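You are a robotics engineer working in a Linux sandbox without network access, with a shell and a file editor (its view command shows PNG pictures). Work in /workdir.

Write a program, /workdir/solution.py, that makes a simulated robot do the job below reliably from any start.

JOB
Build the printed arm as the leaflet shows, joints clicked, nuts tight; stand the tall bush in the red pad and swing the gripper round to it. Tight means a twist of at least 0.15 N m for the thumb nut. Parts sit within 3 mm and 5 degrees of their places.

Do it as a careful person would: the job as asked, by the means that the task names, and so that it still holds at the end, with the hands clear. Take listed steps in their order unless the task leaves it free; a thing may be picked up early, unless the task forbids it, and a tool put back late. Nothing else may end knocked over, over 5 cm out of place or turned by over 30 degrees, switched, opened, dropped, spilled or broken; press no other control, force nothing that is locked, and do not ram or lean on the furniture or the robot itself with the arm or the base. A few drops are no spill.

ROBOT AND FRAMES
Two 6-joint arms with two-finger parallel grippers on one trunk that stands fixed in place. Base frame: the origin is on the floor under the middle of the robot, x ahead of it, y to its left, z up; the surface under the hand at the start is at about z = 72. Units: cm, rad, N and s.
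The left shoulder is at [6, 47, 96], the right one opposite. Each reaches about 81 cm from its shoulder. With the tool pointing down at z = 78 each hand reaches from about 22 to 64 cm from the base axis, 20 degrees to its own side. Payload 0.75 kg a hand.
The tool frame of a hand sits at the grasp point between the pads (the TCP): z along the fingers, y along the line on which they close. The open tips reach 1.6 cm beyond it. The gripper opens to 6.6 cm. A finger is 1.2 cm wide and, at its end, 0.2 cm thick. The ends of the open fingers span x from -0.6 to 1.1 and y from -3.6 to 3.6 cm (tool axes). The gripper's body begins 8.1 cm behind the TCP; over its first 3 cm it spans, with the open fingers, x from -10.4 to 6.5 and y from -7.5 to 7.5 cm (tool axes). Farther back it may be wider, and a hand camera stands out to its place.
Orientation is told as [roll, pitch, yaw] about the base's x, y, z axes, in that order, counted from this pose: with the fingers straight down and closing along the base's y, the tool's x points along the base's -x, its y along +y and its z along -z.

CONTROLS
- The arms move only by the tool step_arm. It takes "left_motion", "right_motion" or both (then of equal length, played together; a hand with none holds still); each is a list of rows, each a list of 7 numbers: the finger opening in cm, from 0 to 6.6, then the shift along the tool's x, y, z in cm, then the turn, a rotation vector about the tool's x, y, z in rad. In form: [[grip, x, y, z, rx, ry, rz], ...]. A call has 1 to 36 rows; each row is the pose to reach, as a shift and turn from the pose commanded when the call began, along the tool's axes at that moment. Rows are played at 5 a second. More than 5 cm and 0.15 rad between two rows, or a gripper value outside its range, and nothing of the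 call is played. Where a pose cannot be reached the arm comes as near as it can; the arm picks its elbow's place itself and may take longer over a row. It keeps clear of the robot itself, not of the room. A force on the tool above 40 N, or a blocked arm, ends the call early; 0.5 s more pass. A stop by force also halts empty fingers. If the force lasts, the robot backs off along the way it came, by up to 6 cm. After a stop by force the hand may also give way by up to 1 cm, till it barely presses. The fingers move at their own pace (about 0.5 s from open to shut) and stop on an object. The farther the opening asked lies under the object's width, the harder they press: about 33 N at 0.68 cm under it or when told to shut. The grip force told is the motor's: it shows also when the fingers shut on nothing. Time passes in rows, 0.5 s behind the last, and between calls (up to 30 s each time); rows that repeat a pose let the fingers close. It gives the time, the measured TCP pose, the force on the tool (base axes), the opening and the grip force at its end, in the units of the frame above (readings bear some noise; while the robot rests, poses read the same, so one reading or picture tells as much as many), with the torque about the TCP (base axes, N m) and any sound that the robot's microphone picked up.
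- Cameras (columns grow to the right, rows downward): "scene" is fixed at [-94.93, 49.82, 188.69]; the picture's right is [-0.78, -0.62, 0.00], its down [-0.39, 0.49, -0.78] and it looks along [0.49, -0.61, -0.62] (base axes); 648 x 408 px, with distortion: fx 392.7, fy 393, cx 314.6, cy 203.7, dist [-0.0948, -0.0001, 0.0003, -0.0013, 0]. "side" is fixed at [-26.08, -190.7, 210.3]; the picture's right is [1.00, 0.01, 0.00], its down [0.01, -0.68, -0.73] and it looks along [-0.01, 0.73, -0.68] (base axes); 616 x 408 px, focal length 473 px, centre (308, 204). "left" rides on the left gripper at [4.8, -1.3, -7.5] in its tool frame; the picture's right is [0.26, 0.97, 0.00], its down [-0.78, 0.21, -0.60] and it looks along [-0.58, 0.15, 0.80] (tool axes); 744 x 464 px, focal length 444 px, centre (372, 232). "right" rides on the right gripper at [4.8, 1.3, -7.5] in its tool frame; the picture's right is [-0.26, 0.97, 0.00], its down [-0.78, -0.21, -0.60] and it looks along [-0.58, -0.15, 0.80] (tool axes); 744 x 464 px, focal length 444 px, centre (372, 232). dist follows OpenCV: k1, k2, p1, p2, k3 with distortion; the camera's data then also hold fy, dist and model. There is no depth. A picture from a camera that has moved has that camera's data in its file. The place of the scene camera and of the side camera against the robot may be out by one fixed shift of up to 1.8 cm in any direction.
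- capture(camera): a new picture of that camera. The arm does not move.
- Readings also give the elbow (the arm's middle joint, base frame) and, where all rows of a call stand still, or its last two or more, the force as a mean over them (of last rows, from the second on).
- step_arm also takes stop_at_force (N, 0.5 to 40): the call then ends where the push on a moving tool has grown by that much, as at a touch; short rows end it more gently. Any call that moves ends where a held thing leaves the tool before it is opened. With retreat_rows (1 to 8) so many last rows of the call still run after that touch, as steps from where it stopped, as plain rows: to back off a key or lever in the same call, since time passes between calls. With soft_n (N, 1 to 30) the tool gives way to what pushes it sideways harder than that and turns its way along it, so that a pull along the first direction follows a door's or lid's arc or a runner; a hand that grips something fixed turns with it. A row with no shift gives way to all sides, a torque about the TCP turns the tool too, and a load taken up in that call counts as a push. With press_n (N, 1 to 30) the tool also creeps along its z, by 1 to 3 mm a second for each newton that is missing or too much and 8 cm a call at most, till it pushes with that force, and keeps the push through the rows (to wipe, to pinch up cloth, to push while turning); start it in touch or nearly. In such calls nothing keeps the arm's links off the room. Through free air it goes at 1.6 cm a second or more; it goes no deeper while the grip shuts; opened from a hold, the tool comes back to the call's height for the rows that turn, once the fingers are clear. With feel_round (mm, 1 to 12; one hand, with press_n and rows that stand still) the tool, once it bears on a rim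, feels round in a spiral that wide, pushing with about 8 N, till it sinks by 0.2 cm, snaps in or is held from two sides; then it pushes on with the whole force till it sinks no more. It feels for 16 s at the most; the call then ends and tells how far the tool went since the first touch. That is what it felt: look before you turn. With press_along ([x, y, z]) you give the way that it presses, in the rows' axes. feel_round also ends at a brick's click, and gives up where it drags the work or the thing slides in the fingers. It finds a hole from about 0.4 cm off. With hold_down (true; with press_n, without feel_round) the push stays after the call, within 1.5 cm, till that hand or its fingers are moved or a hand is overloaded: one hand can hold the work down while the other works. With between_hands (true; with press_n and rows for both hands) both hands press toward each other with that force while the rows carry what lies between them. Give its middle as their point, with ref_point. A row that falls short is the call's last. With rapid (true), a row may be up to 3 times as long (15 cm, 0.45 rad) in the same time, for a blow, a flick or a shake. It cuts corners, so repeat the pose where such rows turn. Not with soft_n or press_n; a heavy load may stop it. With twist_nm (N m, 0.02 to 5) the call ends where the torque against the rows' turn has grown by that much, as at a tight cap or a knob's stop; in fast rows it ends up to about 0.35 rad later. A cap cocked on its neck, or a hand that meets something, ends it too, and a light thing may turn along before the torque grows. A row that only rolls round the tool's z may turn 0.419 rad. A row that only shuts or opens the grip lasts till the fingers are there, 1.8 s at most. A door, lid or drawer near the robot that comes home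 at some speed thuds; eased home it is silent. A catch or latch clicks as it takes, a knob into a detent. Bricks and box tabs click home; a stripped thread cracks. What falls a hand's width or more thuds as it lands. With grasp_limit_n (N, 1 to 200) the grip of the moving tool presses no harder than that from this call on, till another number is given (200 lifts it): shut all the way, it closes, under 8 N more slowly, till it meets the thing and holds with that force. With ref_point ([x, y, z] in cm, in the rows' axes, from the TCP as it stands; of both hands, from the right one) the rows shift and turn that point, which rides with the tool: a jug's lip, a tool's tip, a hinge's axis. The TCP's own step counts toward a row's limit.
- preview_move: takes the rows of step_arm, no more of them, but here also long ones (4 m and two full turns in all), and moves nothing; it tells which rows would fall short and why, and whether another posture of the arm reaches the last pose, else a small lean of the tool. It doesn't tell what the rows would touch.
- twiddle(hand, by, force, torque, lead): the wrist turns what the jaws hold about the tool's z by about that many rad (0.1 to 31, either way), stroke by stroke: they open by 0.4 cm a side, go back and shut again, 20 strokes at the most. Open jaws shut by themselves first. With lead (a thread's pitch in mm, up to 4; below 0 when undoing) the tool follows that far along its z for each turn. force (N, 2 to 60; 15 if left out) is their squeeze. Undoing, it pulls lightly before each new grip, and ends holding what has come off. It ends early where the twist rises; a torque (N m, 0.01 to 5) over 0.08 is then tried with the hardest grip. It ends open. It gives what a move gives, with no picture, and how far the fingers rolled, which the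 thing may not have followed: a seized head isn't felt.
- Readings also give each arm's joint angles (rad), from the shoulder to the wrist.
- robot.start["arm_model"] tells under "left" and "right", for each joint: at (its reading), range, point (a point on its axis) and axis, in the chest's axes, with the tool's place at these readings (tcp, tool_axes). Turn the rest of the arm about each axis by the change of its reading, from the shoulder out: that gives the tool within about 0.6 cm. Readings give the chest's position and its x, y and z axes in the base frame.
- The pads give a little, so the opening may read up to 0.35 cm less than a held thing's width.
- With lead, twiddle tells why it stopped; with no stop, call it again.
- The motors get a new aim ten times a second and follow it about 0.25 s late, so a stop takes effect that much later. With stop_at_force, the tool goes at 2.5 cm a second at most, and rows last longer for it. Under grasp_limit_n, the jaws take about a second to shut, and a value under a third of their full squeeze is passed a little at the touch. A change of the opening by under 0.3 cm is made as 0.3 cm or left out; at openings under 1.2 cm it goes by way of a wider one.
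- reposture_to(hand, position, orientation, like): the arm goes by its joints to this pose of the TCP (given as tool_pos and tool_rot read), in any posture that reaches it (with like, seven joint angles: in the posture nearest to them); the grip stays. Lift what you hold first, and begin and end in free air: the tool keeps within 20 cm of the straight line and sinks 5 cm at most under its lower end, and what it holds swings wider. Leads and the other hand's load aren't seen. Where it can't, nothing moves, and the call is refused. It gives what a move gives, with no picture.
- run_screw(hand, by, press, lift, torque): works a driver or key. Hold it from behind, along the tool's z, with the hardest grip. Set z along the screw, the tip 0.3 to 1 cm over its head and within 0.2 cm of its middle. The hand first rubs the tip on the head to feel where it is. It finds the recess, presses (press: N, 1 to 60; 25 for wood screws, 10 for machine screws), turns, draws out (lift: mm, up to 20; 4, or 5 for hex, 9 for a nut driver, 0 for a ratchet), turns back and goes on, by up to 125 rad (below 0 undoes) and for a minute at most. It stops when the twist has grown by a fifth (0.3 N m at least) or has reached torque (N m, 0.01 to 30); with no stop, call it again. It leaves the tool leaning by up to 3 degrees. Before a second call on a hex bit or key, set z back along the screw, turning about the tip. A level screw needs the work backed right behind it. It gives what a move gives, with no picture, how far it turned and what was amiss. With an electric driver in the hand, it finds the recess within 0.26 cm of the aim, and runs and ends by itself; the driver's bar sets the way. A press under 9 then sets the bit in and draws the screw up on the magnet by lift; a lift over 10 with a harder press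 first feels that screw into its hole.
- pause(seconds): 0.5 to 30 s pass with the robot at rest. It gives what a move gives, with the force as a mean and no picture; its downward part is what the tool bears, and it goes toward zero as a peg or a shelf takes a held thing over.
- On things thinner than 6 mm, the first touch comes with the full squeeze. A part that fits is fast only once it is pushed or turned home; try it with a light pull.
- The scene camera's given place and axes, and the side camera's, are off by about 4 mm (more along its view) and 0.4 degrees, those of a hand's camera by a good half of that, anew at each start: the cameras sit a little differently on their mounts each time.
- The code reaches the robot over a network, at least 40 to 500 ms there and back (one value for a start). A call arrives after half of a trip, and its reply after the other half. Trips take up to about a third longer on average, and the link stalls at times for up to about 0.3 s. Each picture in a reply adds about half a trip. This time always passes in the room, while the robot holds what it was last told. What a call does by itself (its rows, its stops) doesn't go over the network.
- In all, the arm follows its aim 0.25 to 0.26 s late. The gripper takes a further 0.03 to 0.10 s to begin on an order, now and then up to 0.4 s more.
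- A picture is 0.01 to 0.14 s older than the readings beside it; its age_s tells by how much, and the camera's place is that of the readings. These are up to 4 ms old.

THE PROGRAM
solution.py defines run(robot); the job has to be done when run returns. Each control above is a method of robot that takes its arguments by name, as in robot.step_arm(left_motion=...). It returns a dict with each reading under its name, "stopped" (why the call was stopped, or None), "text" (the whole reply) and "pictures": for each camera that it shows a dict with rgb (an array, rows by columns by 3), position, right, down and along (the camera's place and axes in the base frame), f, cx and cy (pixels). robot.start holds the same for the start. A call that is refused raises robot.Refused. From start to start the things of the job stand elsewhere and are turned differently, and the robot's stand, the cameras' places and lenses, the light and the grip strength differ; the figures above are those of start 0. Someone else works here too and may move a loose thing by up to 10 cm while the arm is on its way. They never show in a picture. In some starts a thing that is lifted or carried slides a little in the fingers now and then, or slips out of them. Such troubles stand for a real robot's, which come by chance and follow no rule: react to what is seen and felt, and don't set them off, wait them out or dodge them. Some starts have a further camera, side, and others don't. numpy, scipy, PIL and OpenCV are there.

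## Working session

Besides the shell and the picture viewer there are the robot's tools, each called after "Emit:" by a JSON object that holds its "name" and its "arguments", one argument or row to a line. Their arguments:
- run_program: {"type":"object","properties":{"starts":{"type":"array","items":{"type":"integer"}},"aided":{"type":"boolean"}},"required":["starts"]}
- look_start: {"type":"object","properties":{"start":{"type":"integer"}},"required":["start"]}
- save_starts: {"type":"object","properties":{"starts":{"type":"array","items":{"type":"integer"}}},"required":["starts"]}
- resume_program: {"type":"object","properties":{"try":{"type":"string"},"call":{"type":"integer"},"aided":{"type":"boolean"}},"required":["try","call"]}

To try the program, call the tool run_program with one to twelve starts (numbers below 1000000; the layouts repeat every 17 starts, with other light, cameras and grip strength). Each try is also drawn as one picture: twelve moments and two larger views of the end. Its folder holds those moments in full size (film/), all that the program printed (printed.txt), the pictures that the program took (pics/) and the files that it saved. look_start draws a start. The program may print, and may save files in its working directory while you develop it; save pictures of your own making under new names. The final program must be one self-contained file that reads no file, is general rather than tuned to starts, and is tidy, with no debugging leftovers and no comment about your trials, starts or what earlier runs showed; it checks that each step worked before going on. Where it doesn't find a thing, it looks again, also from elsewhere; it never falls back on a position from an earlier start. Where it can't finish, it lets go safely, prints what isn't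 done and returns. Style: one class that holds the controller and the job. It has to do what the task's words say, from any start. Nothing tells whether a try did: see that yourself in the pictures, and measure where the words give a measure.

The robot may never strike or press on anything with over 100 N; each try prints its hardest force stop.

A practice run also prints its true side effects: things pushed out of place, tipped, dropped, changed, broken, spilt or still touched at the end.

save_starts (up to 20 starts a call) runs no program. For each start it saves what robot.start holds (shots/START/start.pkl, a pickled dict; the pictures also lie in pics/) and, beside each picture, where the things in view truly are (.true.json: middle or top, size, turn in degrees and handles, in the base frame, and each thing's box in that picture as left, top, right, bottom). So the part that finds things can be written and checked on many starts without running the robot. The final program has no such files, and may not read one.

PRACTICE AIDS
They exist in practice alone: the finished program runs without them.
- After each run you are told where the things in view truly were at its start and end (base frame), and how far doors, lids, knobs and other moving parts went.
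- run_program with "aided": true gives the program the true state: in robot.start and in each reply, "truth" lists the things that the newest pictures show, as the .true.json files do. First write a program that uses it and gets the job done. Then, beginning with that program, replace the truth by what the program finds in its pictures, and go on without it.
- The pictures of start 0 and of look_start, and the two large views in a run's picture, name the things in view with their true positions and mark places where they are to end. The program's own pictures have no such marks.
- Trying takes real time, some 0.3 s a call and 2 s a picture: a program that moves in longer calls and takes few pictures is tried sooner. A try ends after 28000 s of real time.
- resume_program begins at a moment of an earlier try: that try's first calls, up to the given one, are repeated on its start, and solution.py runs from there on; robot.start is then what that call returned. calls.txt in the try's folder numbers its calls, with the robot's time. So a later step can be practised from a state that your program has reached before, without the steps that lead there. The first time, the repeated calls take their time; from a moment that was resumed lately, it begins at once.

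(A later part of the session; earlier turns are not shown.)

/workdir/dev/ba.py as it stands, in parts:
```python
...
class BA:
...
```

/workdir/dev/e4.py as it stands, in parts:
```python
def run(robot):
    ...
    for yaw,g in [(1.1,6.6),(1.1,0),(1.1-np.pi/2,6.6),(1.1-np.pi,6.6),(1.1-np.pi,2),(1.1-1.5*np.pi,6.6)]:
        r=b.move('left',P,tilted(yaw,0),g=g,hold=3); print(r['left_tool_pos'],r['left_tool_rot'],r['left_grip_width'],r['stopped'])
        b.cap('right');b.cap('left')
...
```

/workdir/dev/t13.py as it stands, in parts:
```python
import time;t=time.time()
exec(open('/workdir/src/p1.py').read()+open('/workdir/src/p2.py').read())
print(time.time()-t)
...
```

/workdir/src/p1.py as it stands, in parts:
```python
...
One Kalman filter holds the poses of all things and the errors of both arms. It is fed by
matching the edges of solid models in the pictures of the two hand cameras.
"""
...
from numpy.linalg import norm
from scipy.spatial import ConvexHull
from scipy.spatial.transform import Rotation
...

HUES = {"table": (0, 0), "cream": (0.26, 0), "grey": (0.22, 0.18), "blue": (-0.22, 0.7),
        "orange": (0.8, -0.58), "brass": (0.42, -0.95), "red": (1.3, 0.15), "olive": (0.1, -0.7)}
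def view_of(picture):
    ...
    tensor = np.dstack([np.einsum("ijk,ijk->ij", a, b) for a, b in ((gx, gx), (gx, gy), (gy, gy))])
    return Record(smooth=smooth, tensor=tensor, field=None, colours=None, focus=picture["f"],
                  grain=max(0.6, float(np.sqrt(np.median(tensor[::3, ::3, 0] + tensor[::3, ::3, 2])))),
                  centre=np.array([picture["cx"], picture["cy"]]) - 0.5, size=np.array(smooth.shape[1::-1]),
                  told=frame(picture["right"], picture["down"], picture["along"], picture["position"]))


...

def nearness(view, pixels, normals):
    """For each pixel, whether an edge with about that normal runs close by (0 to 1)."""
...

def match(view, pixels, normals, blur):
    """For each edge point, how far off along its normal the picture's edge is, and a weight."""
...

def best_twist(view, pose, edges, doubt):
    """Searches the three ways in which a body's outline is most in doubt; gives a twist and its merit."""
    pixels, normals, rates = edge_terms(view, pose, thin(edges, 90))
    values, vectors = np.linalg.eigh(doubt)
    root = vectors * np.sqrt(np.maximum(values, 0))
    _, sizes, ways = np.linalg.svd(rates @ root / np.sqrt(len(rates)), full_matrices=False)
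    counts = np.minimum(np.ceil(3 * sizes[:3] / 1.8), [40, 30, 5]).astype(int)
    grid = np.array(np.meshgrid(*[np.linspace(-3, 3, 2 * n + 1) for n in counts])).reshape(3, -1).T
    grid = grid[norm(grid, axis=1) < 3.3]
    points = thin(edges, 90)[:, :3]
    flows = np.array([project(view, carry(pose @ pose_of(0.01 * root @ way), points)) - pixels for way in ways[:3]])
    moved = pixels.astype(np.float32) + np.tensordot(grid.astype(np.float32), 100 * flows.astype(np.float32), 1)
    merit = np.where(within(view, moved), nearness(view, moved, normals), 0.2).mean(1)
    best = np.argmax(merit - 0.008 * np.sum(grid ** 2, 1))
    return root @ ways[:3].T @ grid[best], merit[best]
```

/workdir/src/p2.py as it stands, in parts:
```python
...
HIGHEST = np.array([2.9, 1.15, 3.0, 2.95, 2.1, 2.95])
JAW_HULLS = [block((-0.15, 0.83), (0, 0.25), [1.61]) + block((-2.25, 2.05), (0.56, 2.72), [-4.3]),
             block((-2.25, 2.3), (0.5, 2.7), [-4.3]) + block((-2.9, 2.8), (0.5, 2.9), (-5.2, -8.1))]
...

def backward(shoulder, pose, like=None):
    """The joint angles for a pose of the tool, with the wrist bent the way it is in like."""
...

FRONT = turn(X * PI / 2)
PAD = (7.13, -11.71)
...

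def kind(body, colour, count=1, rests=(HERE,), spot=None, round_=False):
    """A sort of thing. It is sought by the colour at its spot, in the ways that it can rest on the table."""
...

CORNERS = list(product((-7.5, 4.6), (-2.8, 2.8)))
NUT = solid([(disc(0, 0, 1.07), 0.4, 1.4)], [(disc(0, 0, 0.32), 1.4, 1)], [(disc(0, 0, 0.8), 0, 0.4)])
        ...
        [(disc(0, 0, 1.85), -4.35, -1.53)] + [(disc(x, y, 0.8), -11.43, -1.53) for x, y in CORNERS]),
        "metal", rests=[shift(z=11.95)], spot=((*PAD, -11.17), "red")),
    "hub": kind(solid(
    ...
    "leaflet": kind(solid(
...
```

View /workdir/v/a.png

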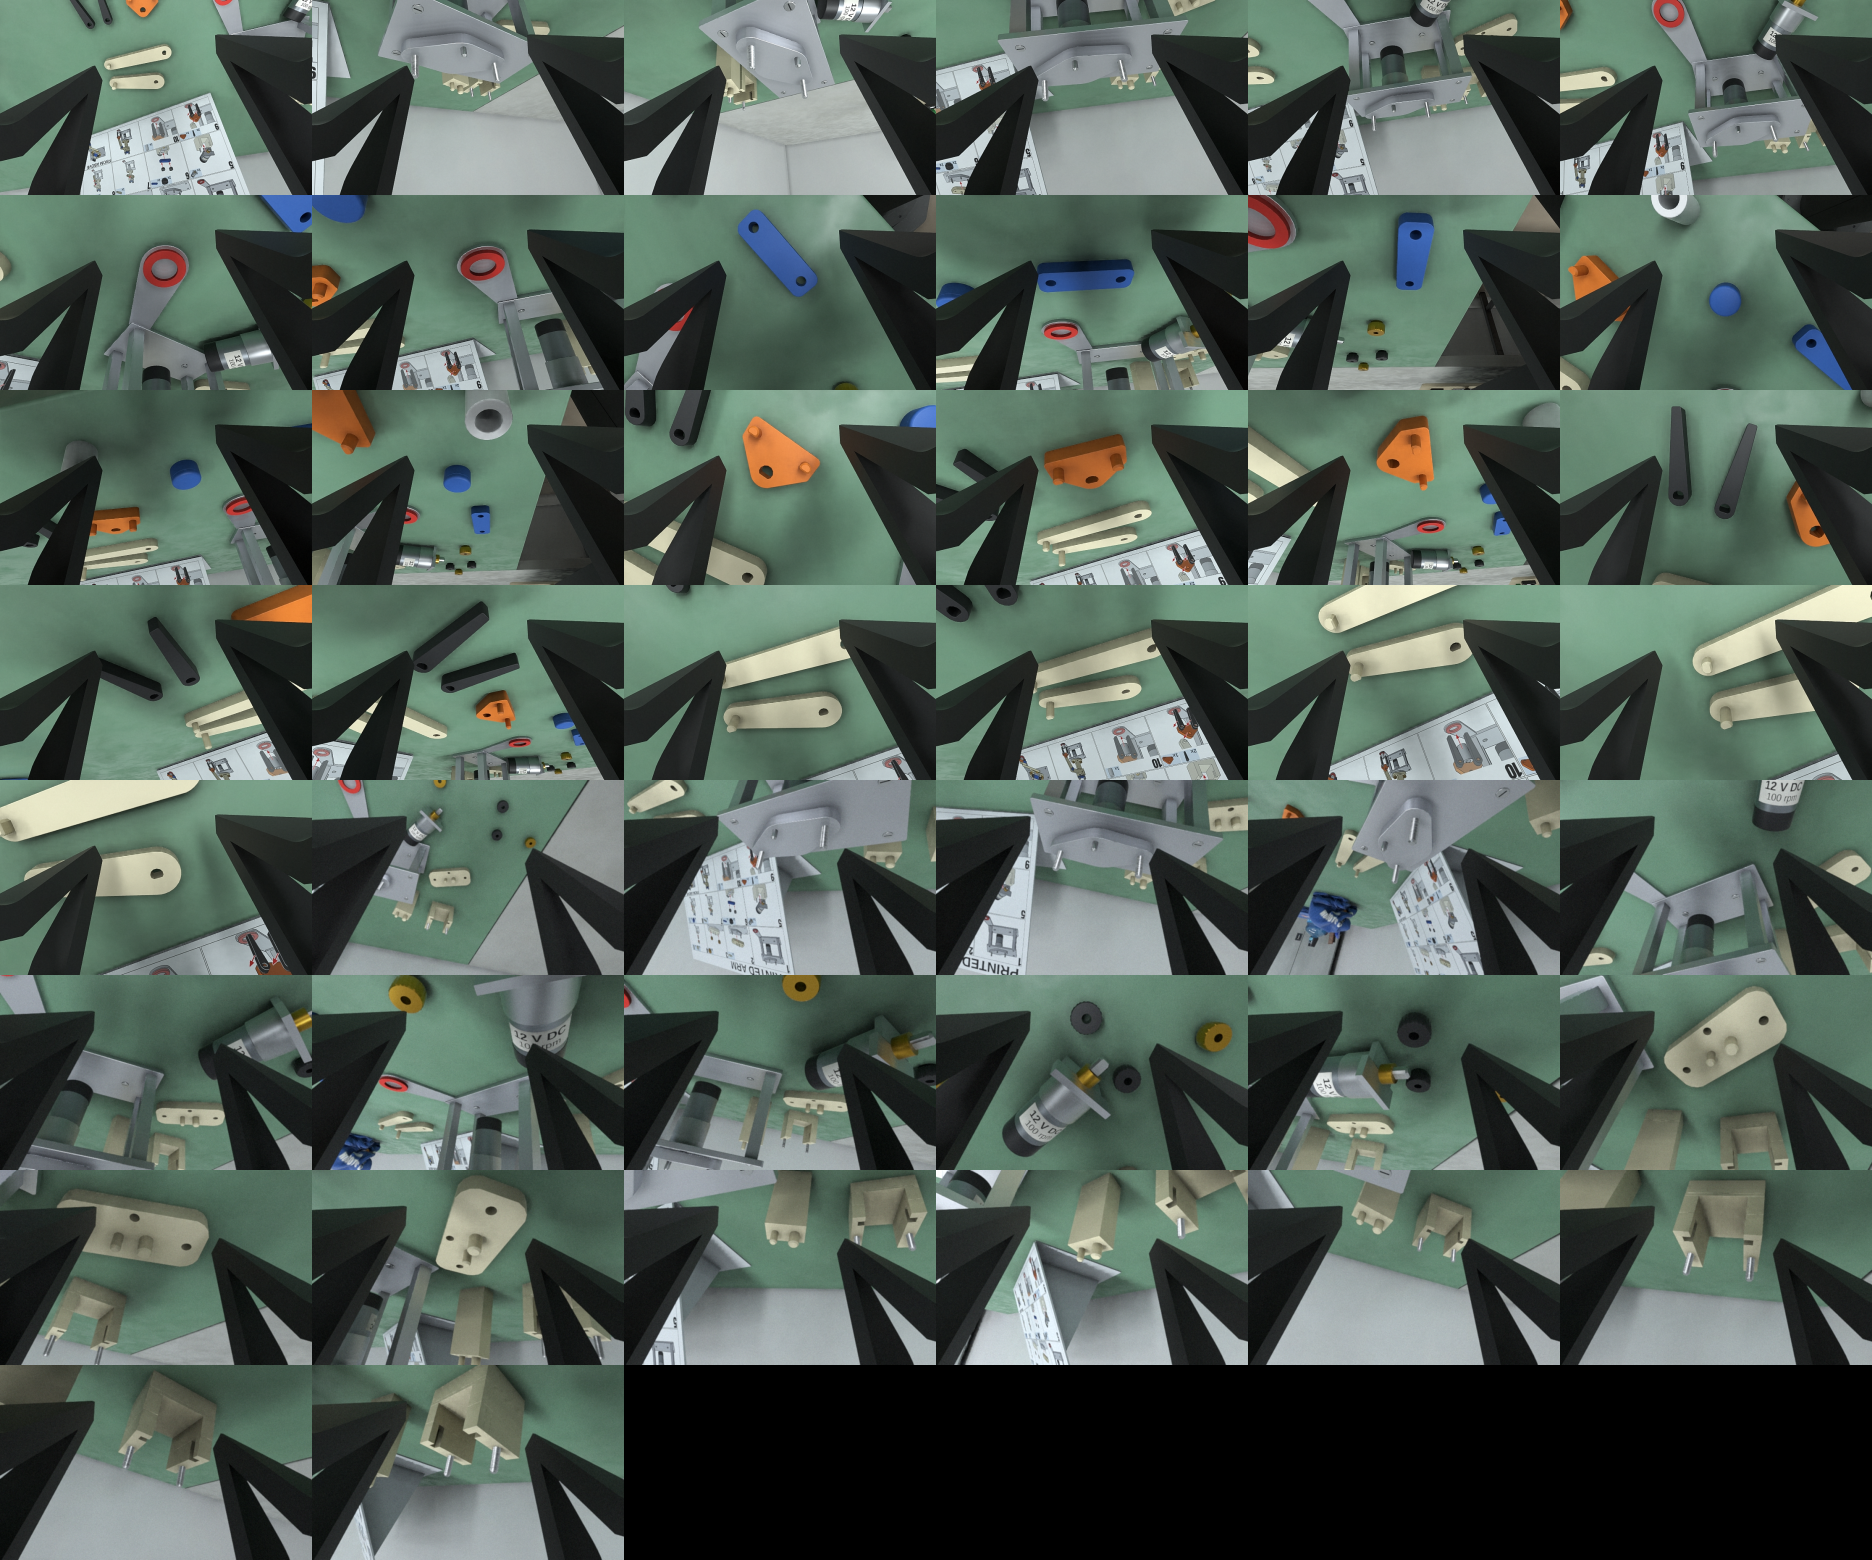

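```bash
cd /workdir; python - <<'E'
import re
s=open('src/p1.py').read()
s=s.replace('''    return Record(smooth=smooth, tensor=tensor, field=None, colours=None, focus=picture["f"],''','''    return Record(smooth=smooth, tensor=tensor, fields={}, colours=None, focus=picture["f"],''')
a=s.index('def nearness'); b=s.index('def match')
s=s[:a]+'''def nearness(view, pixels, normals, reach=1):
    """For each pixel, whether an edge with about that normal runs within reach (0 to 1)."""
    if 0 not in view.fields:
        view.fields[0] = [contrast(view, view.tensor, float(np.cos(a)), float(np.sin(a)))[1] for a in np.arange(8) * PI / 8]
    if reach not in view.fields:
        patch = np.ones((2 * reach + 1, 2 * reach + 1))
        view.fields[reach] = np.array([cv2.GaussianBlur(cv2.dilate(a, patch), (0, 0), 0.5 + reach) for a in view.fields[0]])
    layer = np.round(np.arctan2(normals[..., 1], normals[..., 0]) * 8 / PI).astype(int) % 8
    return sample(view, view.fields[reach], pixels, layer)


'''+s[b:]
a=s.index('def best_twist')
s=s[:a]+'''def best_twist(view, pose, edges, doubt):
    """Searches the three ways in which a body's outline is most in doubt."""
    pixels, normals, rates = edge_terms(view, pose, edges)
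    values, vectors = np.linalg.eigh(doubt)
    root = vectors * np.sqrt(np.maximum(values, 0))
    _, sizes, ways = np.linalg.svd(rates @ root / np.sqrt(len(rates)), full_matrices=False)
    reach = 1 if sizes[0] < 10 else 3
    counts = np.minimum(np.ceil(3 * sizes[:3] / (1 + 0.8 * reach)), [30, 24, 5]).astype(int)
    grid = np.array(np.meshgrid(*[np.linspace(-3, 3, 2 * n + 1) for n in counts])).reshape(3, -1).T
    grid = grid[norm(grid, axis=1) < 3.3]
    flows = [project(view, carry(pose @ pose_of(0.01 * root @ way), edges[:, :3])) - pixels for way in ways[:3]]
    moved = np.float32(pixels) + np.tensordot(np.float32(grid), 100 * np.float32(flows), 1)
    merit = np.where(within(view, moved), nearness(view, moved, normals, reach), 0.2).mean(1)
    return root @ ways[:3].T @ grid[np.argmax(merit - 0.008 * np.sum(grid ** 2, 1))]


def fit(view, pose, shown, doubt):
    """Fits a body to a picture, from a pose in the camera's frame that is in doubt by a covariance.

    shown gives the body's visible edges for a pose. The result holds the fitted pose, what the
    picture says of a twist from there, and a score from 0 to 1.
    """
    edges, twist = shown(pose), np.zeros(6)
    if len(edges) < FEWEST:
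        return None
    rates = edge_terms(view, pose, edges)[2]
    scatter = np.sqrt(np.mean(np.sum(rates @ doubt * rates, 1)))
    if scatter > 1.5:
        twist = best_twist(view, pose, thin(edges, 90), doubt)
    for blur in (5, 3.5, 2.5, 2, 1.5, 1.2, 1, 1)[0 if scatter > 8 else 2:]:
        if blur in (5, 2.5, 1.2):
            edges = shown(pose @ pose_of(twist))
            if len(edges) < FEWEST:
                return None
        info, pull, _ = evidence(view, pose @ pose_of(twist), edges, blur)
        twist = doubt @ np.linalg.solve(np.eye(6) + info @ doubt, pull + info @ twist)
    info, pull, score = evidence(view, pose @ pose_of(twist), edges, 1)
    return Record(pose=pose @ pose_of(twist), info=info, pull=pull, score=score, edges=edges, scatter=scatter,
                  surprise=np.sqrt(twist @ np.linalg.solve(doubt + 1e-10 * np.eye(6), twist)))


def tint(view, kind, poses):
    """For a stack of poses in the camera's frame: the share of a thing that is in sight, and the
    share of that which has the right colour (of its worst colour)."""
    shares, sighted = [], []
    for colour, points in kind.colours.items():
        pixels = project(view, carry(poses, points))
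        sighted.append(within(view, pixels) & sample(view, view.free, pixels))
        right = sighted[-1] & sample(view, colours_of(view)[colour], pixels)
        shares.append((right.sum(1) + 0.5) / (sighted[-1].sum(1) + 0.5))
    return np.concatenate(sighted, 1).mean(1), np.min(shares, 0)


def guesses(view, camera, kind, rest, most=5):
    """Poses on the table at which a thing of a kind may rest, by colour first and then by edges."""
    step = np.clip(kind.body.radius / 20, 0.25, 1.0)
    colour, points = next(iter(kind.colours.items()))
    spot, inward = carry(rest, points.mean(0)), inverse(camera)
    ground = np.dstack(np.meshgrid(np.arange(18, 85, step), np.arange(-55, 55, step), TABLE + spot[2])).reshape(-1, 3)
    pixels = project(view, carry(inward, ground))
    mask = cv2.blur(np.float32(colours_of(view)[colour] & view.free & view.unclaimed), (5, 5)) > 0.6
    ground = ground[within(view, pixels) & sample(view, mask, pixels) & (norm(ground - camera[:3, 3], axis=1) < 55)]
    found = []
    for yaw in [0] if kind.round else np.linspace(0, 2 * PI, int(2 * PI * kind.body.radius / step / 1.5), endpoint=False):
        poses = np.tile(turn(yaw * Z) @ shift(*-spot) @ rest, (len(ground), 1, 1))
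        poses[:, :3, 3] += ground
        poses = inward @ poses
        sighted, right = tint(view, kind, poses)
        passed = (sighted >= kind.sighted) & (right > 0.72)
        poses, right = poses[passed], right[passed]
        cells = np.floor(poses[:, :3, 3] / 8) @ [1, 100, 10000]
        for cell in np.unique(cells):
            group = poses[cells == cell]
            middle = group[len(group) // 2]
            edges = outline_from(kind.body, inverse(middle)[:3, 3], 90)
            pixels = project(view, carry(group, edges[:, :3]))
            near = nearness(view, pixels, edge_terms(view, middle, edges)[1], 1 if step < 0.45 else 3)
            merit = np.where(within(view, pixels) & sample(view, view.free, pixels), near, 0.25).mean(1)
            merit *= right[cells == cell]
            found += [(merit[i], group[i]) for i in np.argsort(-merit)[:4 if kind.round else 1]]
    best = []
    for _, pose in sorted(found, key=lambda guess: -guess[0]):
        corners = carry(pose, kind.body.corners)
        if len(best) < most and all(norm(corners - carry(p, kind.body.corners), axis=1).max() > 4 * step for p in best):
            best.append(pose)
    return best


def cover(view, mask, body, pose, margin):
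    """Clears the mask where a body at a pose in the camera's frame shows, and some pixels round it."""
    drawn = np.zeros(mask.shape, np.uint8)
    for corners in body.pieces:
        points = carry(pose, corners)
        if points[:, 2].min() > 0.5:
            cv2.fillConvexPoly(drawn, cv2.convexHull(np.int32(project(view, points).round())), 1)
    mask &= cv2.dilate(drawn, np.ones((2 * margin + 1, 2 * margin + 1))) == 0
'''
s=s.replace('''HUES = {''','''FEWEST = 15
HUES = {''')
open('src/p1.py','w').write(s)
s=open('src/p2.py').read()
a=s.index('def kind('); b=s.index('CORNERS =')
s=s[:a]+'''def kind(body, colours, count=1, rests=(HERE,), round_=False, sighted=0.9):
    """A sort of thing: its colour (or points for each of its colours), the ways in which it can
    rest on the table, and the share of it that has to be in sight for it to be recognised."""
    if isinstance(colours, str):
        inner = np.concatenate([0.65 * piece + 0.35 * piece.mean(0) for piece in body.pieces if np.ptp(piece, axis=0).min() > 0.9])
        colours = {colours: thin(inner, 24)}
    colours = {colour: np.array(points, float) for colour, points in colours.items()}
    return Record(body=body, colours=colours, count=count, rests=rests, round=round_, sighted=sighted)


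'''+s[b:]
s=s.replace('''        "metal", rests=[shift(z=11.95)], spot=((*PAD, -11.17), "red")),''','''        {"red": np.c_[disc(*PAD, 1.55)[::2], np.full(10, -11.17)],
         "metal": [(6.3, -8.7, -11.6), (5.6, -6, -11.6), *block((-6, -2, 3), (-2, 2), [-1])]},
        rests=[shift(z=11.95)], sighted=0.8),''')
s=s.replace('''(disc(0, -1.75, 0.25), 0, 0.97)]), "metal"),''','''(disc(0, -1.75, 0.25), 0, 0.97)]),
        {"metal": block((-2, 2), (-0.5, 0.5), [0])}),''')
s=s.replace('''        "metal", rests=[shift(z=1.88) @ turn(-0.025 * X)], spot=((0, -1, 0), "brass")),''','''        {"brass": block((-0.3, 0.3), [-1.2], [0.3]), "metal": block((-1, 1), (1, 3.5, 6), [0])},
        rests=[shift(z=1.88) @ turn(-0.025 * X)]),''')
s=s.replace('''        "grey", spot=((0, 0, 0), None)),''','''        {"table": block(np.linspace(-16, 16, 9), [-1], [0]), "grey": block(np.linspace(-17.5, 17.5, 11), [0.3], [0.6])},
        sighted=0.6),''')
s=re.sub(r'KINDS\["leaflet"\].core.*\n','',s)
open('src/p2.py','w').write(s)
E
cat > src/p3.py <<'E'
class ArmBuilder:
    """The controller and the job.

    A node is a hand, a camera or a thing. Each but a hand has a pose in its parent's frame, and
    each has six places in the filter's state for the twist by which that pose is corrected.
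    """

    def __init__(self, robot):
        self.robot = robot
        self.state, self.doubt = np.zeros(0), np.zeros((0, 0))
        self.nodes, self.arms = {}, {}
        for hand, side in (("left", -1), ("right", 1)):
            shoulder = np.add(robot.start["chest position"], [6, -47 * side, 0])
            read, picture = tool_reading(robot.start, hand), robot.start["pictures"][hand]
            mount = inverse(read) @ frame(picture["right"], picture["down"], picture["along"], picture["position"])
            joints = np.delete(robot.start[hand + "_joint angles"], 2) * [side, 1, 1, side, 1, side]
            self.arms[hand] = Record(shoulder=shoulder, mount=mount, joints=backward(shoulder, read, joints), aim=read,
                                     grip=OPEN, opening=robot.start[hand + "_grip_width"], errors=self.widen(ARM_ERRORS))
            self.add(hand, None, HERE, WANDER)
            self.add(hand + " camera", hand, mount, MOUNT)

    # -------------------------------------------------------------- the estimate

    def widen(self, sigmas):
        self.state = np.r_[self.state, np.zeros(len(sigmas))]
        self.doubt = block_diag(self.doubt, np.diag(np.square(sigmas)))
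        return slice(len(self.state) - len(sigmas), len(self.state))

    def add(self, name, parent, local, sigmas, kind=None):
        self.nodes[name] = Record(parent=parent, local=local, slot=self.widen(sigmas), kind=kind, score=0.0, lost=False)

    def things(self):
        return [name for name, node in self.nodes.items() if node.kind and not node.lost]

    def root(self, name):
        return name if self.nodes[name].parent in (None, "table") else self.root(self.nodes[name].parent)

    def bend(self, hand, joints):
        """By how much the joints truly stand off their readings."""
        arm = self.arms[hand]
        errors = self.state[arm.errors]
        return errors[:6] + errors[6:] * levers(arm.shoulder, joints)

    def joints(self, hand):
        return self.arms[hand].joints + self.bend(hand, self.arms[hand].joints)

    def pose(self, name):
        if name == "table":
            return shift(z=TABLE)
        node = self.nodes[name]
        base = self.pose(node.parent) if node.parent else forward(self.arms[name].shoulder, self.joints(name))
        return base @ node.local @ pose_of(self.state[node.slot])

    def rates(self, name):
        """The twist of a node in the base frame for a change of each place of the state."""
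        if name == "table":
            return np.zeros((6, len(self.state)))
        node = self.nodes[name]
        rates = self.rates(node.parent or "table")
        rates[:, node.slot] = adjoint(self.pose(name))
        if not node.parent:
            arm = self.arms[name]
            columns = jacobian(arm.shoulder, self.joints(name))
            rates[:, arm.errors] = np.c_[columns, columns * levers(arm.shoulder, arm.joints)]
        return rates

    def between(self, base, name):
        return inverse(self.pose(base)) @ self.pose(name)

    def link(self, base, name):
        """Like rates, for a node's pose against another's, in its own axes."""
        return adjoint(inverse(self.pose(name))) @ (self.rates(name) - self.rates(base))

    def doubt_between(self, base, name):
        link = self.link(base, name)
        return link @ self.doubt @ link.T

    def learn(self, base, name, pose, info, pull=0.0):
        """Takes in that a node lies at about this pose in another's frame."""
        before = self.state.copy()
        for _ in range(3):
            link, miss = self.link(base, name), twist_of(inverse(pose) @ self.between(base, name))
            gain = self.doubt @ link.T @ inverse(np.eye(6) + info @ link @ self.doubt @ link.T)
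            self.state = before + gain @ (pull - info @ (miss + link @ (before - self.state)))
            if norm(miss[:3]) < 0.3 and norm(miss[3:]) < 0.02:
                break
        self.doubt -= gain @ info @ link @ self.doubt
        self.doubt = (self.doubt + self.doubt.T) / 2

    def loosen(self, name, sigmas, point=(0, 0, 0)):
        """Takes in that a node may have shifted, and turned about a point of it."""
        slot, axes = self.nodes[name].slot, adjoint(shift(*point))
        self.doubt[slot, slot] += axes * np.square(sigmas) @ axes.T

    def attach(self, name, parent):
        """From now on a thing moves with another parent."""
        node, link, local = self.nodes[name], self.link(parent, name), self.between(parent, name)
        self.doubt[node.slot] = link @ self.doubt
        self.doubt[:, node.slot] = self.doubt @ link.T
        node.parent, node.local, self.state[node.slot] = parent, local, 0

    def put(self, name, parent, local, sigmas):
        """Starts a thing's estimate anew."""
        node = self.nodes[name]
        node.parent, node.local, node.lost = parent, local, False
        self.state[node.slot] = self.doubt[node.slot] = self.doubt[:, node.slot] = 0
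        self.loosen(name, sigmas)

    def moved(self, hand, read, like):
        """Takes in a new reading of a tool's pose; what the model of the arm misses changes as it travels."""
        arm, slot = self.arms[hand], self.nodes[hand].slot
        joints = backward(arm.shoulder, read, like)
        kept = np.exp(-norm((joints - arm.joints) * TRAVEL))
        arm.joints = joints
        self.state[slot] *= kept
        self.doubt[slot] *= kept
        self.doubt[:, slot] *= kept
        self.loosen(hand, WANDER * np.sqrt(1 - kept ** 2))

    # -------------------------------------------------------------- looking

    def arm_bodies(self, hand):
        arm, tool = self.arms[hand], self.pose(hand)
        return [(jaws(round(arm.opening, 1)), tool), (palm(hand), tool), (LINK, chain(arm.shoulder, self.joints(hand))[3][0])]

    def snap(self, hand):
        """A new picture, with a mask of what no arm covers."""
        view, arm = view_of(self.robot.capture(camera=hand)["pictures"][hand]), self.arms[hand]
        self.moved(hand, view.told @ inverse(arm.mount), arm.joints)
        view.hand, view.camera = hand, hand + " camera"
        view.free = np.ones(view.size[::-1], bool)
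        cover(view, view.free, jaws(round(arm.opening, 1)), self.between(view.camera, hand), 6)
        return view

    def shown(self, view, body, pose, others):
        """The edges of a body that show; its pose and the others' count in the camera's frame."""
        edges = outline_from(body, inverse(pose)[:3, 3], 420)
        points = carry(pose, edges[:, :3])
        keep = within(view, project(view, points), 6) & (points[:, 2] > 2)
        for other, place, margin in others:
            if keep.any():
                back = inverse(place)
                keep[keep] = ~hides(other, carry(back, points[keep]), back[:3, 3], margin)
        return edges[keep]

    def blockers(self, camera, hand, without=None):
        """All that may hide something from a hand's camera at a pose, in the camera's frame."""
        bodies = [(self.nodes[name].kind.body, self.pose(name), 0.0) for name in self.things() if name != without]
        bodies += [(body, pose, 0.15) for body, pose in self.arm_bodies(OTHER[hand])]
        own = jaws(round(self.arms[hand].opening, 1)), self.between(hand + " camera", hand), 0.06
        return [own] + [(body, inverse(camera) @ pose, margin) for body, pose, margin in bodies]

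    def track(self, view, name, slack_=0.0, start=HERE):
        """Fits a thing to a picture, from where it is thought to be."""
        body, camera = self.nodes[name].kind.body, self.pose(view.camera)
        others = self.blockers(camera, view.hand, name)
        return fit(view, inverse(camera) @ self.pose(name) @ start, lambda pose: self.shown(view, body, pose, others),
                   self.doubt_between(view.camera, name) + np.diag(np.square(slack_) * np.ones(6)))

    def study(self, view, first=()):
        """Learns from all things that a picture shows; gives the score of each that should show."""
        ranges = {name: carry(self.between(view.camera, name), self.nodes[name].kind.body.centre) for name in self.things()}
        sizes = {name: self.nodes[name].kind.body.radius / norm(at) for name, at in ranges.items()}
        ahead = [name for name, at in ranges.items() if norm(at) < 45 and unit(at)[2] + sizes[name] > 0.7 and name != "leaflet"]
        scores = {}
        for name in sorted(ahead, key=lambda name: (name not in first, -sizes[name])):
            result = self.track(view, name)
            if result:
                scores[name] = result.score
                if result.score > GOOD and result.surprise < 6 and (len(result.edges) > 45 or result.scatter < 3):
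                    self.learn(view.camera, name, result.pose, result.info, result.pull)
                self.report(view, name, result)
        return scores

    def report(self, view, name, result):
        pass

    def calibrate(self, view):
        """Learns how the camera sits on its hand from the edges of the jaws."""
        body = jaws(round(self.arms[view.hand].opening, 2))
        result = fit(view, self.between(view.camera, view.hand), lambda pose: self.shown(view, body, pose, []),
                     self.doubt_between(view.camera, view.hand))
        if result and result.score > GOOD:
            self.learn(view.camera, view.hand, result.pose, result.info, result.pull)
        self.report(view, view.hand, result)

    def search(self, view, wanted):
        """Looks in a picture for things that are wanted, and enters those that it finds."""
        camera = self.pose(view.camera)
        others = self.blockers(camera, view.hand)
        view.unclaimed = np.ones_like(view.free)
        for body, pose, margin in others:
            cover(view, view.free if margin else view.unclaimed, body, pose, 6)
        axes = adjoint(inverse(camera)) @ self.rates(view.camera)
        found = []
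        for kind in {id(KINDS[name.rstrip(" 12")]): name.rstrip(" 12") for name in wanted}.values():
            sort = KINDS[kind]
            for rest in sort.rests:
                for pose in guesses(view, camera, sort, rest):
                    back = adjoint(inverse(pose)) @ axes
                    flat = adjoint(inverse(rest)) * np.multiply(ON_TABLE, [1, 1, 1, 1, 1, 0.01 if sort.round else 1])
                    result = fit(view, pose, lambda at: self.shown(view, sort.body, at, others),
                                 0.1 * back @ self.doubt @ back.T + 0.03 * flat @ flat.T)
                    if result:
                        sighted, right = tint(view, sort, result.pose[None])
                        result.merit = result.score * right[0] * (sighted[0] >= sort.sighted - 0.1)
                        found.append((kind, rest, result))
        for kind, rest, result in sorted(found, key=lambda entry: -entry[2].merit):
            names = [name for name in wanted if name.rstrip(" 12") == kind and name not in self.things()]
            self.report(view, kind + "?", result)
            if names and result.merit > FOUND and self.vacant(KINDS[kind].body, camera @ result.pose):
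                self.enter(view, names[0], rest, result)

    def vacant(self, body, pose):
        return all(gaps(body, (inverse(self.pose(name)) @ pose)[None], self.nodes[name].kind.body, 0.1)[0] > -0.25
                   for name in self.things())

    def enter(self, view, name, rest, result):
        """Takes a thing that was found on the table into the estimate."""
        sort = KINDS[name.rstrip(" 12")]
        pose = self.between("table", view.camera) @ result.pose @ inverse(rest)
        local = shift(*pose[:2, 3]) @ turn(bearing(pose[:3, 0]) * Z) @ rest
        if name not in self.nodes:
            self.add(name, "table", local, np.zeros(6), sort)
        self.put(name, "table", local, np.zeros(6))
        flat = adjoint(inverse(rest)) * np.multiply(ON_TABLE, [4, 4, 1, 1, 1, 0.01 if sort.round else 1])
        self.doubt[self.nodes[name].slot, self.nodes[name].slot] = flat @ flat.T
        self.learn(view.camera, name, result.pose, result.info, result.pull)
        if name == "stand":
            self.add("hub", "stand", HUB_START, [0.02, 0.02, 0.02, 0.002, 0.002, 0.03], KINDS["hub"])
E
python - <<'E'
s=open('/workdir/src/p2.py').read()
s=s.replace('''def backward(''','''def levers(shoulder, joints):
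    """How hard the hand's weight pulls on each joint, from -1 to 1."""
    columns = jacobian(shoulder, joints)
    middle = carry(forward(shoulder, joints), -10 * Z)
    return (columns[2] + np.cross(columns[3:].T, middle)[:, 2]) / [60, 60, 40, 10, 10, 10]


def tool_reading(reply, hand):
    pose = shift(*reply[hand + "_tool_pos"])
    pose[:3, :3] = Rotation.from_euler("xyz", reply[hand + "_tool_rot"]).as_matrix() * [-1, 1, -1]
    return pose


def backward(''')
s=s.replace('''JAW_HULLS =''','''ARM_ERRORS = np.r_[np.full(6, 0.035), 0, 0.025, 0.025, 0.02, 0.02, 0]
WANDER = np.array([0.2, 0.2, 0.2, 0.01, 0.01, 0.01])
MOUNT = np.array([0.14, 0.14, 0.3, 0.004, 0.004, 0.004])
TRAVEL = np.array([1, 1, 1, 0.6, 0.6, 0.6])
JAW_HULLS =''')
s=s.replace('''FRONT = turn''','''ON_TABLE = np.array([1.5, 1.5, 0.02, 0.003, 0.003, 0.3])
GOOD, FOUND = 0.3, 0.38
FRONT = turn''')
open('/workdir/src/p2.py','w').write(s)
s=open('/workdir/src/p1.py').read()
s=s.replace('from scipy.spatial import ConvexHull','from scipy.linalg import block_diag\nfrom scipy.spatial import ConvexHull')
open('/workdir/src/p1.py','w').write(s)
E
cat > dev/off.py <<'E'
# offline replay helpers
import sys,json,pickle,glob,time,cv2,numpy as np
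sys.path.insert(0,'/workdir')
exec(compile(''.join(open('/workdir/src/p%d.py'%i).read() for i in (1,2,3)),'sol','exec'))
np.set_printoptions(linewidth=200,suppress=True,precision=2)
def loadpic(p):
    c=json.load(open(p[:-4]+'.json')); c['rgb']=cv2.imread(p)[:,:,::-1].copy(); return c
class Fake:
    def __init__(s,start): s.start=start; s.next=None
    def capture(s,camera): return {'pictures':{camera:s.next}}
def overlay(view,results,S=1):
    im=cv2.resize(np.clip(view.smooth,0,255).astype(np.uint8)[:,:,::-1].copy(),None,fx=S,fy=S,interpolation=cv2.INTER_CUBIC)
    for name,r in results:
        if r is None: continue
        px,n,_=edge_terms(view,r.pose,r.edges); o,w=match(view,px,n,1.0)
        for p,ww in zip(px,w): cv2.circle(im,tuple(np.round(((p+.5)*S-.5)*16).astype(int)),12,(255,0,255) if ww>.25 else (0,255,255),-1,cv2.LINE_AA,4)
        cv2.putText(im,'%s %.2f'%(name,r.score),tuple((np.clip(px.mean(0),[0,12],[650,460])*S).astype(int)),0,0.45,(0,0,255),1,cv2.LINE_AA)
    return im
E
cat > dev/t20.py <<'E'
from off import *
from mont import mont
class D(ArmBuilder):
    def report(s,view,name,r):
        if r is None: return
        if name.endswith('?'):
            if r.merit>0.2: print('      ?',name,'%.2f %.2f'%(r.score,r.merit),len(r.edges),(s.pose(view.camera)@r.pose)[:3,3])
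        else: s.res.append((name,r))
run=sys.argv[1]; st=pickle.load(open('/workdir/shots/%s/start.pkl'%sys.argv[2],'rb'))
R=Fake(st); b=D(R); ims=[]
files=sorted(glob.glob('/workdir/runs/%s/pics/*_right.png'%run)+glob.glob('/workdir/runs/%s/pics/*_left.png'%run))
ALL=[k+(' %d'%(i+1) if v.count>1 else '') for k,v in KINDS.items() for i in range(v.count) if k not in('hub','leaflet')]
for f in files:
    hand='left' if 'left' in f else 'right'; R.next=loadpic(f); b.res=[]; t=time.time()
    v=b.snap(hand); b.arms[hand].joints=backward(b.arms[hand].shoulder,v.told@inverse(b.arms[hand].mount))
    b.calibrate(v); b.study(v); t1=time.time()
    w=[n for n in ALL if n not in b.things()]
    print(f[-14:],' '.join('%s:%.2f/%d/%.0fpx/%.1f'%(n,r.score,len(r.edges),r.scatter,r.surprise) for n,r in b.res))
    if w: b.search(v,w)
    print('    %.1f %.1f s'%(t1-t,time.time()-t1),[n for n in w if n in b.things()])
    ims.append(overlay(v,b.res))
for n in b.things(): p=b.pose(n); print(n,carry(p,b.nodes[n].kind.body.centre),np.degrees(bearing(p[:3,0])).round(1))
for h in b.arms: print(h,np.degrees(b.state[b.arms[h].errors]),b.state[b.nodes[h+' camera'].slot])
pickle.dump(ims,open('/tmp/ims.pkl','wb'))
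for k in range(0,len(ims),12): mont(ims[k:k+12],3,'/workdir/v/o%d.png'%(k//12),0.85)
E
cd dev; time python t20.py 005_start0 0 2>&1 | cut -c1-330 | head -230
```

```text
s/000_left.png left:0.79/118/9px/1.4
      ? foot? 0.59 0.59 389 [55.01 15.54 71.65]
      ? foot? 0.58 0.58 390 [54.91 14.72 72.07]
      ? brass nut? 0.56 0.56 91 [41.5  29.36 71.74]
      ? black nut? 0.56 0.56 92 [41.25 22.38 72.26]
      ? foot? 0.52 0.52 389 [54.53 15.24 72.12]
      ? foot? 0.52 0.52 389 [54.49 15.22 72.18]
      ? foot? 0.51 0.51 390 [54.49 15.22 72.18]
      ? black nut? 0.51 0.51 90 [35.57 21.5  72.42]
      ? motor? 0.35 0.35 280 [41.04  8.76 73.63]
      ? bracket? 0.37 0.34 359 [67.27 14.65 71.77]
      ? bracket? 0.33 0.33 355 [66.97 14.61 72.05]
      ? column? 0.36 0.33 327 [61.62  6.02 72.42]
      ? bracket? 0.32 0.32 354 [66.94 14.54 72.09]
      ? bracket? 0.35 0.32 359 [66.91 14.58 72.13]
      ? bracket? 0.29 0.27 351 [66.42 14.56 72.61]
      ? column? 0.29 0.27 326 [61.53  5.84 72.44]
      ? column? 0.29 0.26 327 [61.66  5.96 72.34]
      ? bush? 0.25 0.25 120 [48.15  8.08 73.01]
      ? column? 0.26 0.24 326 [61.19  6.23 72.7 ]
      ? column? 0.23 0.21 325 [60.88  5.91 72.5 ]
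      ? bush? 0.21 0.21 122 [43.6   6.24 72.19]
      ? bush? 0.20 0.20 122 [43.64  6.15 72.82]
    0.1 3.4 s ['foot', 'brass nut 1', 'black nut 1', 'black nut 2']
/000_right.png right:0.90/123/9px/2.4
      ? forearm? 0.79 0.79 366 [ 47.94 -20.98  71.68]
      ? forearm? 0.77 0.77 365 [ 48.53 -19.8   72.55]
      ? upper arm? 0.74 0.74 339 [ 55.37 -23.43  72.09]
      ? forearm? 0.49 0.49 367 [ 48.95 -32.12  72.3 ]
      ? forearm? 0.46 0.46 367 [ 48.9  -32.06  72.36]
      ? bush? 0.43 0.43 120 [ 69.56 -12.42  72.96]
      ? upper arm? 0.47 0.39 363 [ 49.09 -29.29  72.77]
      ? upper arm? 0.40 0.36 343 [ 49.26 -20.25  72.39]
      ? forearm? 0.31 0.31 368 [ 55.83 -20.68  73.  ]
      ? upper arm? 0.29 0.29 357 [ 53.85 -32.33  72.18]
      ? bush? 0.28 0.28 120 [ 72.79 -22.31  73.19]
      ? bush? 0.31 0.25 120 [ 69.83 -35.93  73.17]
      ? bush? 0.31 0.24 120 [ 69.26 -35.66  73.7 ]
      ? upper arm? 0.25 0.23 342 [ 49.26 -22.14  72.58]
      ? bush? 0.34 0.20 122 [ 65.56 -16.28  73.71]
    0.1 2.3 s ['upper arm', 'forearm', 'bush']
/005_right.png right:0.90/123/1px/0.2 foot:0.13/391/32px/2.5 bush:0.47/36/17px/2.6
      ? column? 0.33 0.29 323 [64.63  7.21 72.08]
      ? column? 0.28 0.24 323 [64.65  7.22 72.05]
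    0.1 0.8 s []
/007_right.png right:0.90/123/1px/0.1 foot:0.09/391/27px/1.1
      ? bracket? 0.37 0.37 297 [68.9  17.41 72.13]
      ? bracket? 0.34 0.34 302 [69.   17.71 71.99]
      ? column? 0.27 0.26 246 [64.28 13.21 72.07]
      ? column? 0.26 0.25 327 [64.93 12.59 71.94]
      ? column? 0.27 0.25 320 [63.05 11.59 72.05]
      ? bracket? 0.24 0.24 320 [68.26 17.98 72.03]
      ? column? 0.22 0.22 327 [64.96 12.76 71.89]
    0.1 1.5 s []
/010_right.png right:0.90/123/1px/0.1 foot:0.57/64/37px/1.7
      ? column? 0.30 0.26 323 [64.75  5.31 71.9 ]
    0.1 0.5 s []
/012_right.png right:0.88/123/0px/0.1 forearm:0.71/37/13px/1.0 upper arm:0.73/113/11px/1.3 foot:0.17/233/5px/1.1
      ? finger? 0.35 0.27 183 [56.43 -0.23 72.04]
      ? finger? 0.27 0.24 222 [61.84 -0.47 72.01]
    0.1 0.6 s []
/015_right.png right:0.88/123/0px/0.1 forearm:0.77/188/5px/0.6 upper arm:0.55/37/1px/0.9
      ? column? 0.37 0.32 324 [64.9   5.52 71.99]
      ? finger? 0.29 0.24 183 [54.32  0.04 71.99]
      ? column? 0.27 0.24 324 [64.9   5.53 71.98]
      ? finger? 0.28 0.21 183 [53.31 -0.17 72.04]
    0.1 0.6 s []
/020_right.png right:0.87/123/0px/0.1 forearm:0.39/21/9px/1.5
      ? finger? 0.36 0.33 183 [48.    3.15 72.15]
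      ? finger? 0.37 0.32 183 [48.32  3.58 71.94]
      ? finger? 0.22 0.22 183 [49.09  4.55 72.08]
    0.1 0.4 s []
/022_right.png right:0.90/123/0px/0.0 bush:0.26/114/6px/2.5
    0.1 1.0 s []
/025_right.png right:0.87/123/0px/0.1
      ? clamp? 0.59 0.59 177 [32.53 -4.21 72.43]
      ? clamp? 0.59 0.59 177 [32.59 -4.2  71.94]
      ? clamp? 0.57 0.57 177 [32.59 -4.21 71.93]
      ? clamp? 0.57 0.57 177 [32.59 -4.21 71.93]
    0.0 0.4 s ['clamp']
/027_right.png right:0.86/123/0px/0.0 clamp:0.72/184/11px/1.4 foot:0.33/110/4px/1.1
      ? bracket? 0.61 0.61 108 [66.67  5.99 72.  ]
      ? bracket? 0.57 0.57 116 [66.92  6.37 71.98]
      ? bracket? 0.55 0.50 118 [68.06  6.62 71.98]
      ? bracket? 0.45 0.45 77 [65.99  6.2  71.98]
      ? bracket? 0.45 0.43 75 [66.92  6.09 71.98]
      ? finger? 0.38 0.38 64 [74.04  3.76 71.99]
      ? finger? 0.40 0.35 64 [74.95 -0.19 71.99]
      ? finger? 0.32 0.32 65 [74.05 -0.24 72.  ]
      ? finger? 0.32 0.32 65 [73.78  3.72 71.99]
    0.1 1.0 s ['bracket']
/030_right.png right:0.85/123/0px/0.1 clamp:0.79/204/10px/1.0 black nut 2:0.08/84/3px/3.2 black nut 1:0.18/84/3px/3.3
      ? brass nut? 0.59 0.40 90 [37.22  7.79 72.01]
      ? finger? 0.48 0.37 62 [44.27 26.73 71.95]
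      ? finger? 0.43 0.33 63 [43.63 20.95 71.95]
      ? finger? 0.32 0.32 196 [19.99 13.57 72.03]
      ? finger? 0.34 0.26 67 [38.06 19.87 71.99]
    0.1 1.7 s ['brass nut 2']
/032_right.png right:0.85/123/0px/0.1 clamp:0.78/89/9px/0.8
      ? cap? 0.67 0.67 56 [ 34.02 -14.    72.  ]
    0.1 0.3 s ['cap']
/035_right.png right:0.85/123/0px/0.0 forearm:0.77/227/6px/0.9 upper arm:0.80/197/1px/0.6 cap:0.71/74/4px/0.8
      ? body? 0.74 0.74 199 [ 41.11 -22.67  72.  ]
      ? body? 0.71 0.71 192 [ 41.11 -22.69  72.  ]
      ? body? 0.64 0.64 201 [ 41.18 -22.61  72.  ]
      ? body? 0.28 0.28 249 [ 39.19 -23.07  72.  ]
      ? body? 0.20 0.20 213 [ 39.26 -21.52  72.  ]
    0.1 0.3 s ['body']
/037_right.png right:0.81/123/0px/0.0 body:0.66/105/11px/1.2 clamp:0.79/172/3px/0.7 cap:0.72/74/1px/0.9 brass nut 2:0.55/84/1px/0.6
      ? finger? 0.43 0.32 63 [38.14 20.26 71.99]
      ? finger? 0.30 0.30 171 [25.96 26.12 72.  ]
      ? finger? 0.31 0.28 169 [27.13 26.42 72.  ]
      ? finger? 0.36 0.27 63 [43.68 20.96 72.  ]
      ? finger? 0.31 0.23 91 [39.19 26.01 72.  ]
    0.1 1.7 s []
/040_right.png right:0.88/123/0px/0.0 forearm:0.78/101/8px/1.1 body:0.74/209/3px/2.8 cap:0.79/26/2px/0.3
    0.1 0.1 s []
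/043_right.png right:0.86/123/0px/0.0 forearm:0.67/361/5px/0.5 body:0.66/251/3px/0.7 upper arm:0.72/296/1px/0.6 bush:0.18/86/1px/0.3
    0.1 0.2 s []
/045_right.png right:0.88/123/0px/0.0 forearm:0.77/66/8px/2.1 upper arm:0.50/18/4px/1.4 body:0.68/249/5px/4.0 clamp:0.67/123/2px/0.8 cap:0.69/30/1px/0.8 brass nut 2:0.57/76/1px/0.5
      ? finger? 0.30 0.30 66 [50.58 10.8  72.  ]
      ? finger? 0.39 0.28 52 [37.52 20.48 72.  ]
      ? finger? 0.38 0.26 53 [37.6  14.63 71.99]
      ? finger? 0.33 0.22 65 [43.67 21.64 72.  ]
    0.1 0.3 s []
/048_right.png right:0.88/123/0px/0.1 forearm:0.71/37/7px/0.7 body:0.73/95/8px/0.5
      ? finger? 0.71 0.68 172 [ 40.9  -33.26  72.03]
      ? finger? 0.70 0.65 172 [ 40.94 -33.23  71.95]
      ? finger? 0.60 0.60 163 [ 41.05 -29.55  71.96]
      ? finger? 0.41 0.34 178 [ 35.22 -34.82  71.92]
      ? finger? 0.34 0.26 165 [ 35.41 -28.77  71.93]
    0.1 0.2 s ['finger 1', 'finger 2']
/051_right.png right:0.85/123/0px/0.0 forearm:0.67/202/6px/0.5 body:0.77/46/3px/1.7 upper arm:0.72/165/1px/1.6 finger 2:0.77/105/1px/1.1 finger 1:0.75/142/1px/0.9
    0.1 0.1 s []
/054_right.png right:0.89/123/0px/0.0 forearm:0.70/170/5px/1.8 finger 1:0.71/170/5px/1.8 finger 2:0.71/174/1px/0.8 body:0.71/278/1px/0.5 clamp:0.63/34/1px/1.1 cap:0.71/52/0px/0.6
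    0.1 0.1 s []
/056_right.png right:0.88/123/0px/0.0 forearm:0.86/224/6px/0.6 upper arm:0.74/335/1px/0.7 finger 2:0.59/20/2px/0.6
    0.1 0.1 s []
/059_right.png right:0.88/123/0px/0.0 forearm:0.73/239/5px/0.6 upper arm:0.66/338/1px/0.5 finger 2:0.68/59/2px/0.4 finger 1:0.69/59/1px/0.3
    0.1 0.2 s []
/061_right.png right:0.90/123/0px/0.0 forearm:0.78/172/7px/0.4 upper arm:0.74/277/1px/1.3
    0.1 0.1 s []
/064_right.png right:0.90/123/0px/0.0 forearm:0.75/238/4px/0.6 upper arm:0.72/210/1px/0.7
    0.1 0.1 s []
/066_right.png right:0.88/123/0px/0.0 forearm:0.83/143/7px/0.6 upper arm:0.78/199/1px/1.1
    0.1 0.1 s []
s/073_left.png left:0.81/118/1px/0.3 forearm:0.58/320/17px/4.0 bracket:0.03/328/5px/0.8 bush:0.04/122/2px/0.5
    0.1 0.2 s []
s/075_left.png left:0.85/118/1px/0.2 bracket:0.07/278/7px/1.8 foot:0.25/197/9px/1.8 bush:0.12/85/6px/0.9
      ? column? 0.30 0.27 141 [65.56 10.99 71.98]
      ? column? 0.28 0.26 140 [66.08 11.13 71.79]
      ? column? 0.26 0.23 194 [65.29  9.08 72.11]
    0.1 0.2 s []
s/078_left.png left:0.75/118/1px/0.1 bracket:0.03/158/12px/1.8 forearm:0.53/296/7px/2.3 body:0.60/77/2px/0.8 bush:0.03/48/2px/0.4
    0.1 0.2 s []
s/083_left.png left:0.80/118/0px/0.2 foot:0.23/106/8px/1.9 bracket:0.06/173/7px/1.7
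    0.1 0.2 s []
s/085_left.png left:0.68/118/0px/0.1 foot:0.22/280/7px/1.9 bracket:0.12/290/7px/1.9
    0.1 0.5 s []
s/088_left.png left:0.76/118/0px/0.1 brass nut 2:0.50/79/14px/1.2
    0.1 0.1 s []
s/090_left.png left:0.75/118/0px/0.1 foot:0.25/274/7px/2.5 bracket:0.09/294/7px/1.5 brass nut 2:0.63/55/14px/3.0
      ? column? 0.37 0.31 143 [83.45  6.2  71.81]
      ? column? 0.36 0.30 157 [82.52  6.22 71.85]
      ? column? 0.29 0.29 146 [80.79  6.47 71.89]
      ? column? 0.26 0.26 144 [77.16  6.54 71.99]
    0.1 0.5 s []
s/093_left.png left:0.79/118/0px/0.1 foot:0.00/58/8px/0.2 black nut 2:0.04/68/11px/1.3 black nut 1:0.05/67/9px/0.9 brass nut 1:0.04/80/12px/1.1
      ? motor? 0.25 0.25 298 [40.37 18.82 74.02]
      ? motor? 0.25 0.25 298 [40.37 18.83 74.02]
    0.1 0.2 s []
s/095_left.png left:0.77/118/0px/0.1 foot:0.27/371/7px/3.5 bracket:0.07/258/8px/2.5 black nut 2:0.03/90/13px/0.6 black nut 1:0.04/92/9px/0.4
    0.1 0.3 s []
s/097_left.png left:0.73/118/0px/0.1 foot:0.24/336/11px/2.4 bracket:0.01/228/9px/0.5
    0.1 0.4 s []
s/100_left.png left:0.16/118/0px/0.4 foot:0.23/326/12px/2.4
    0.1 0.3 s []
s/102_left.png left:0.75/118/0px/0.1 foot:0.26/315/12px/2.7 bracket:0.03/343/7px/1.2 bush:0.09/108/6px/1.0
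      ? column? 0.38 0.34 148 [65.74  5.26 72.09]
      ? column? 0.37 0.27 136 [66.25  4.53 72.04]
      ? column? 0.27 0.27 127 [66.73  3.51 72.  ]
      ? column? 0.27 0.27 122 [66.22  4.15 71.98]
    0.1 0.6 s []
s/107_left.png left:0.79/118/0px/0.0 bracket:0.05/322/9px/1.5
    0.1 0.4 s []
s/110_left.png left:0.81/118/0px/0.1 bracket:0.05/336/9px/1.4 bush:0.10/120/5px/0.6
      ? column? 0.39 0.39 239 [64.32  7.14 72.28]
      ? column? 0.29 0.28 237 [64.4   7.09 72.18]
    0.1 0.4 s []
s/112_left.png left:0.83/118/0px/0.1 bracket:0.07/282/9px/1.4
    0.1 0.4 s []
s/114_left.png left:0.81/118/0px/0.1 bracket:0.01/78/13px/1.4
    0.1 0.3 s []
s/117_left.png left:0.82/118/0px/0.0 bracket:0.12/55/18px/3.0
    0.1 0.3 s []
s/119_left.png left:0.76/118/0px/0.0 bracket:0.12/211/9px/2.3 bush:0.46/75/6px/3.2
    0.1 0.3 s []
foot [54.86 18.34 73.16] -66.0
brass nut 1 [39.94 31.66 72.7 ] 0.2
black nut 1 [40.87 24.19 72.7 ] 0.1
black nut 2 [35.28 22.72 72.7 ] -0.1
forearm [ 49.72 -25.62  73.09] -11.8
upper arm [ 56.01 -27.51  73.56] -89.6
bush [ 71.4  -11.47  73.79] 0.2
clamp [31.96 -3.45 72.49] -92.9
bracket [65.43  7.2  75.63] 10.7
brass nut 2 [36.01  8.61 72.7 ] 0.1
cap [ 33.25 -13.21  72.67] -0.0
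body [ 39.71 -21.54  73.11] -100.6
finger 1 [ 37.95 -33.1   72.6 ] -77.3
finger 2 [ 37.94 -33.09  72.6 ] -77.4
left [-0.41 -0.57 -0.53  0.75 -0.41 -5.43  0.   -0.04 -0.7  -1.32  2.32  0.  ] [-0.03  0.13  0.22 -0.   -0.    0.  ]
right [ 0.05 -0.02 -0.2  -0.32 -1.88 -0.97  0.   -0.3   0.51  0.3  -0.19  0.  ] [-0.03  0.29 -0.15 -0.    0.    0.  ]
real	0m29.452s
user	0m44.057s
sys	0m0.214s
```

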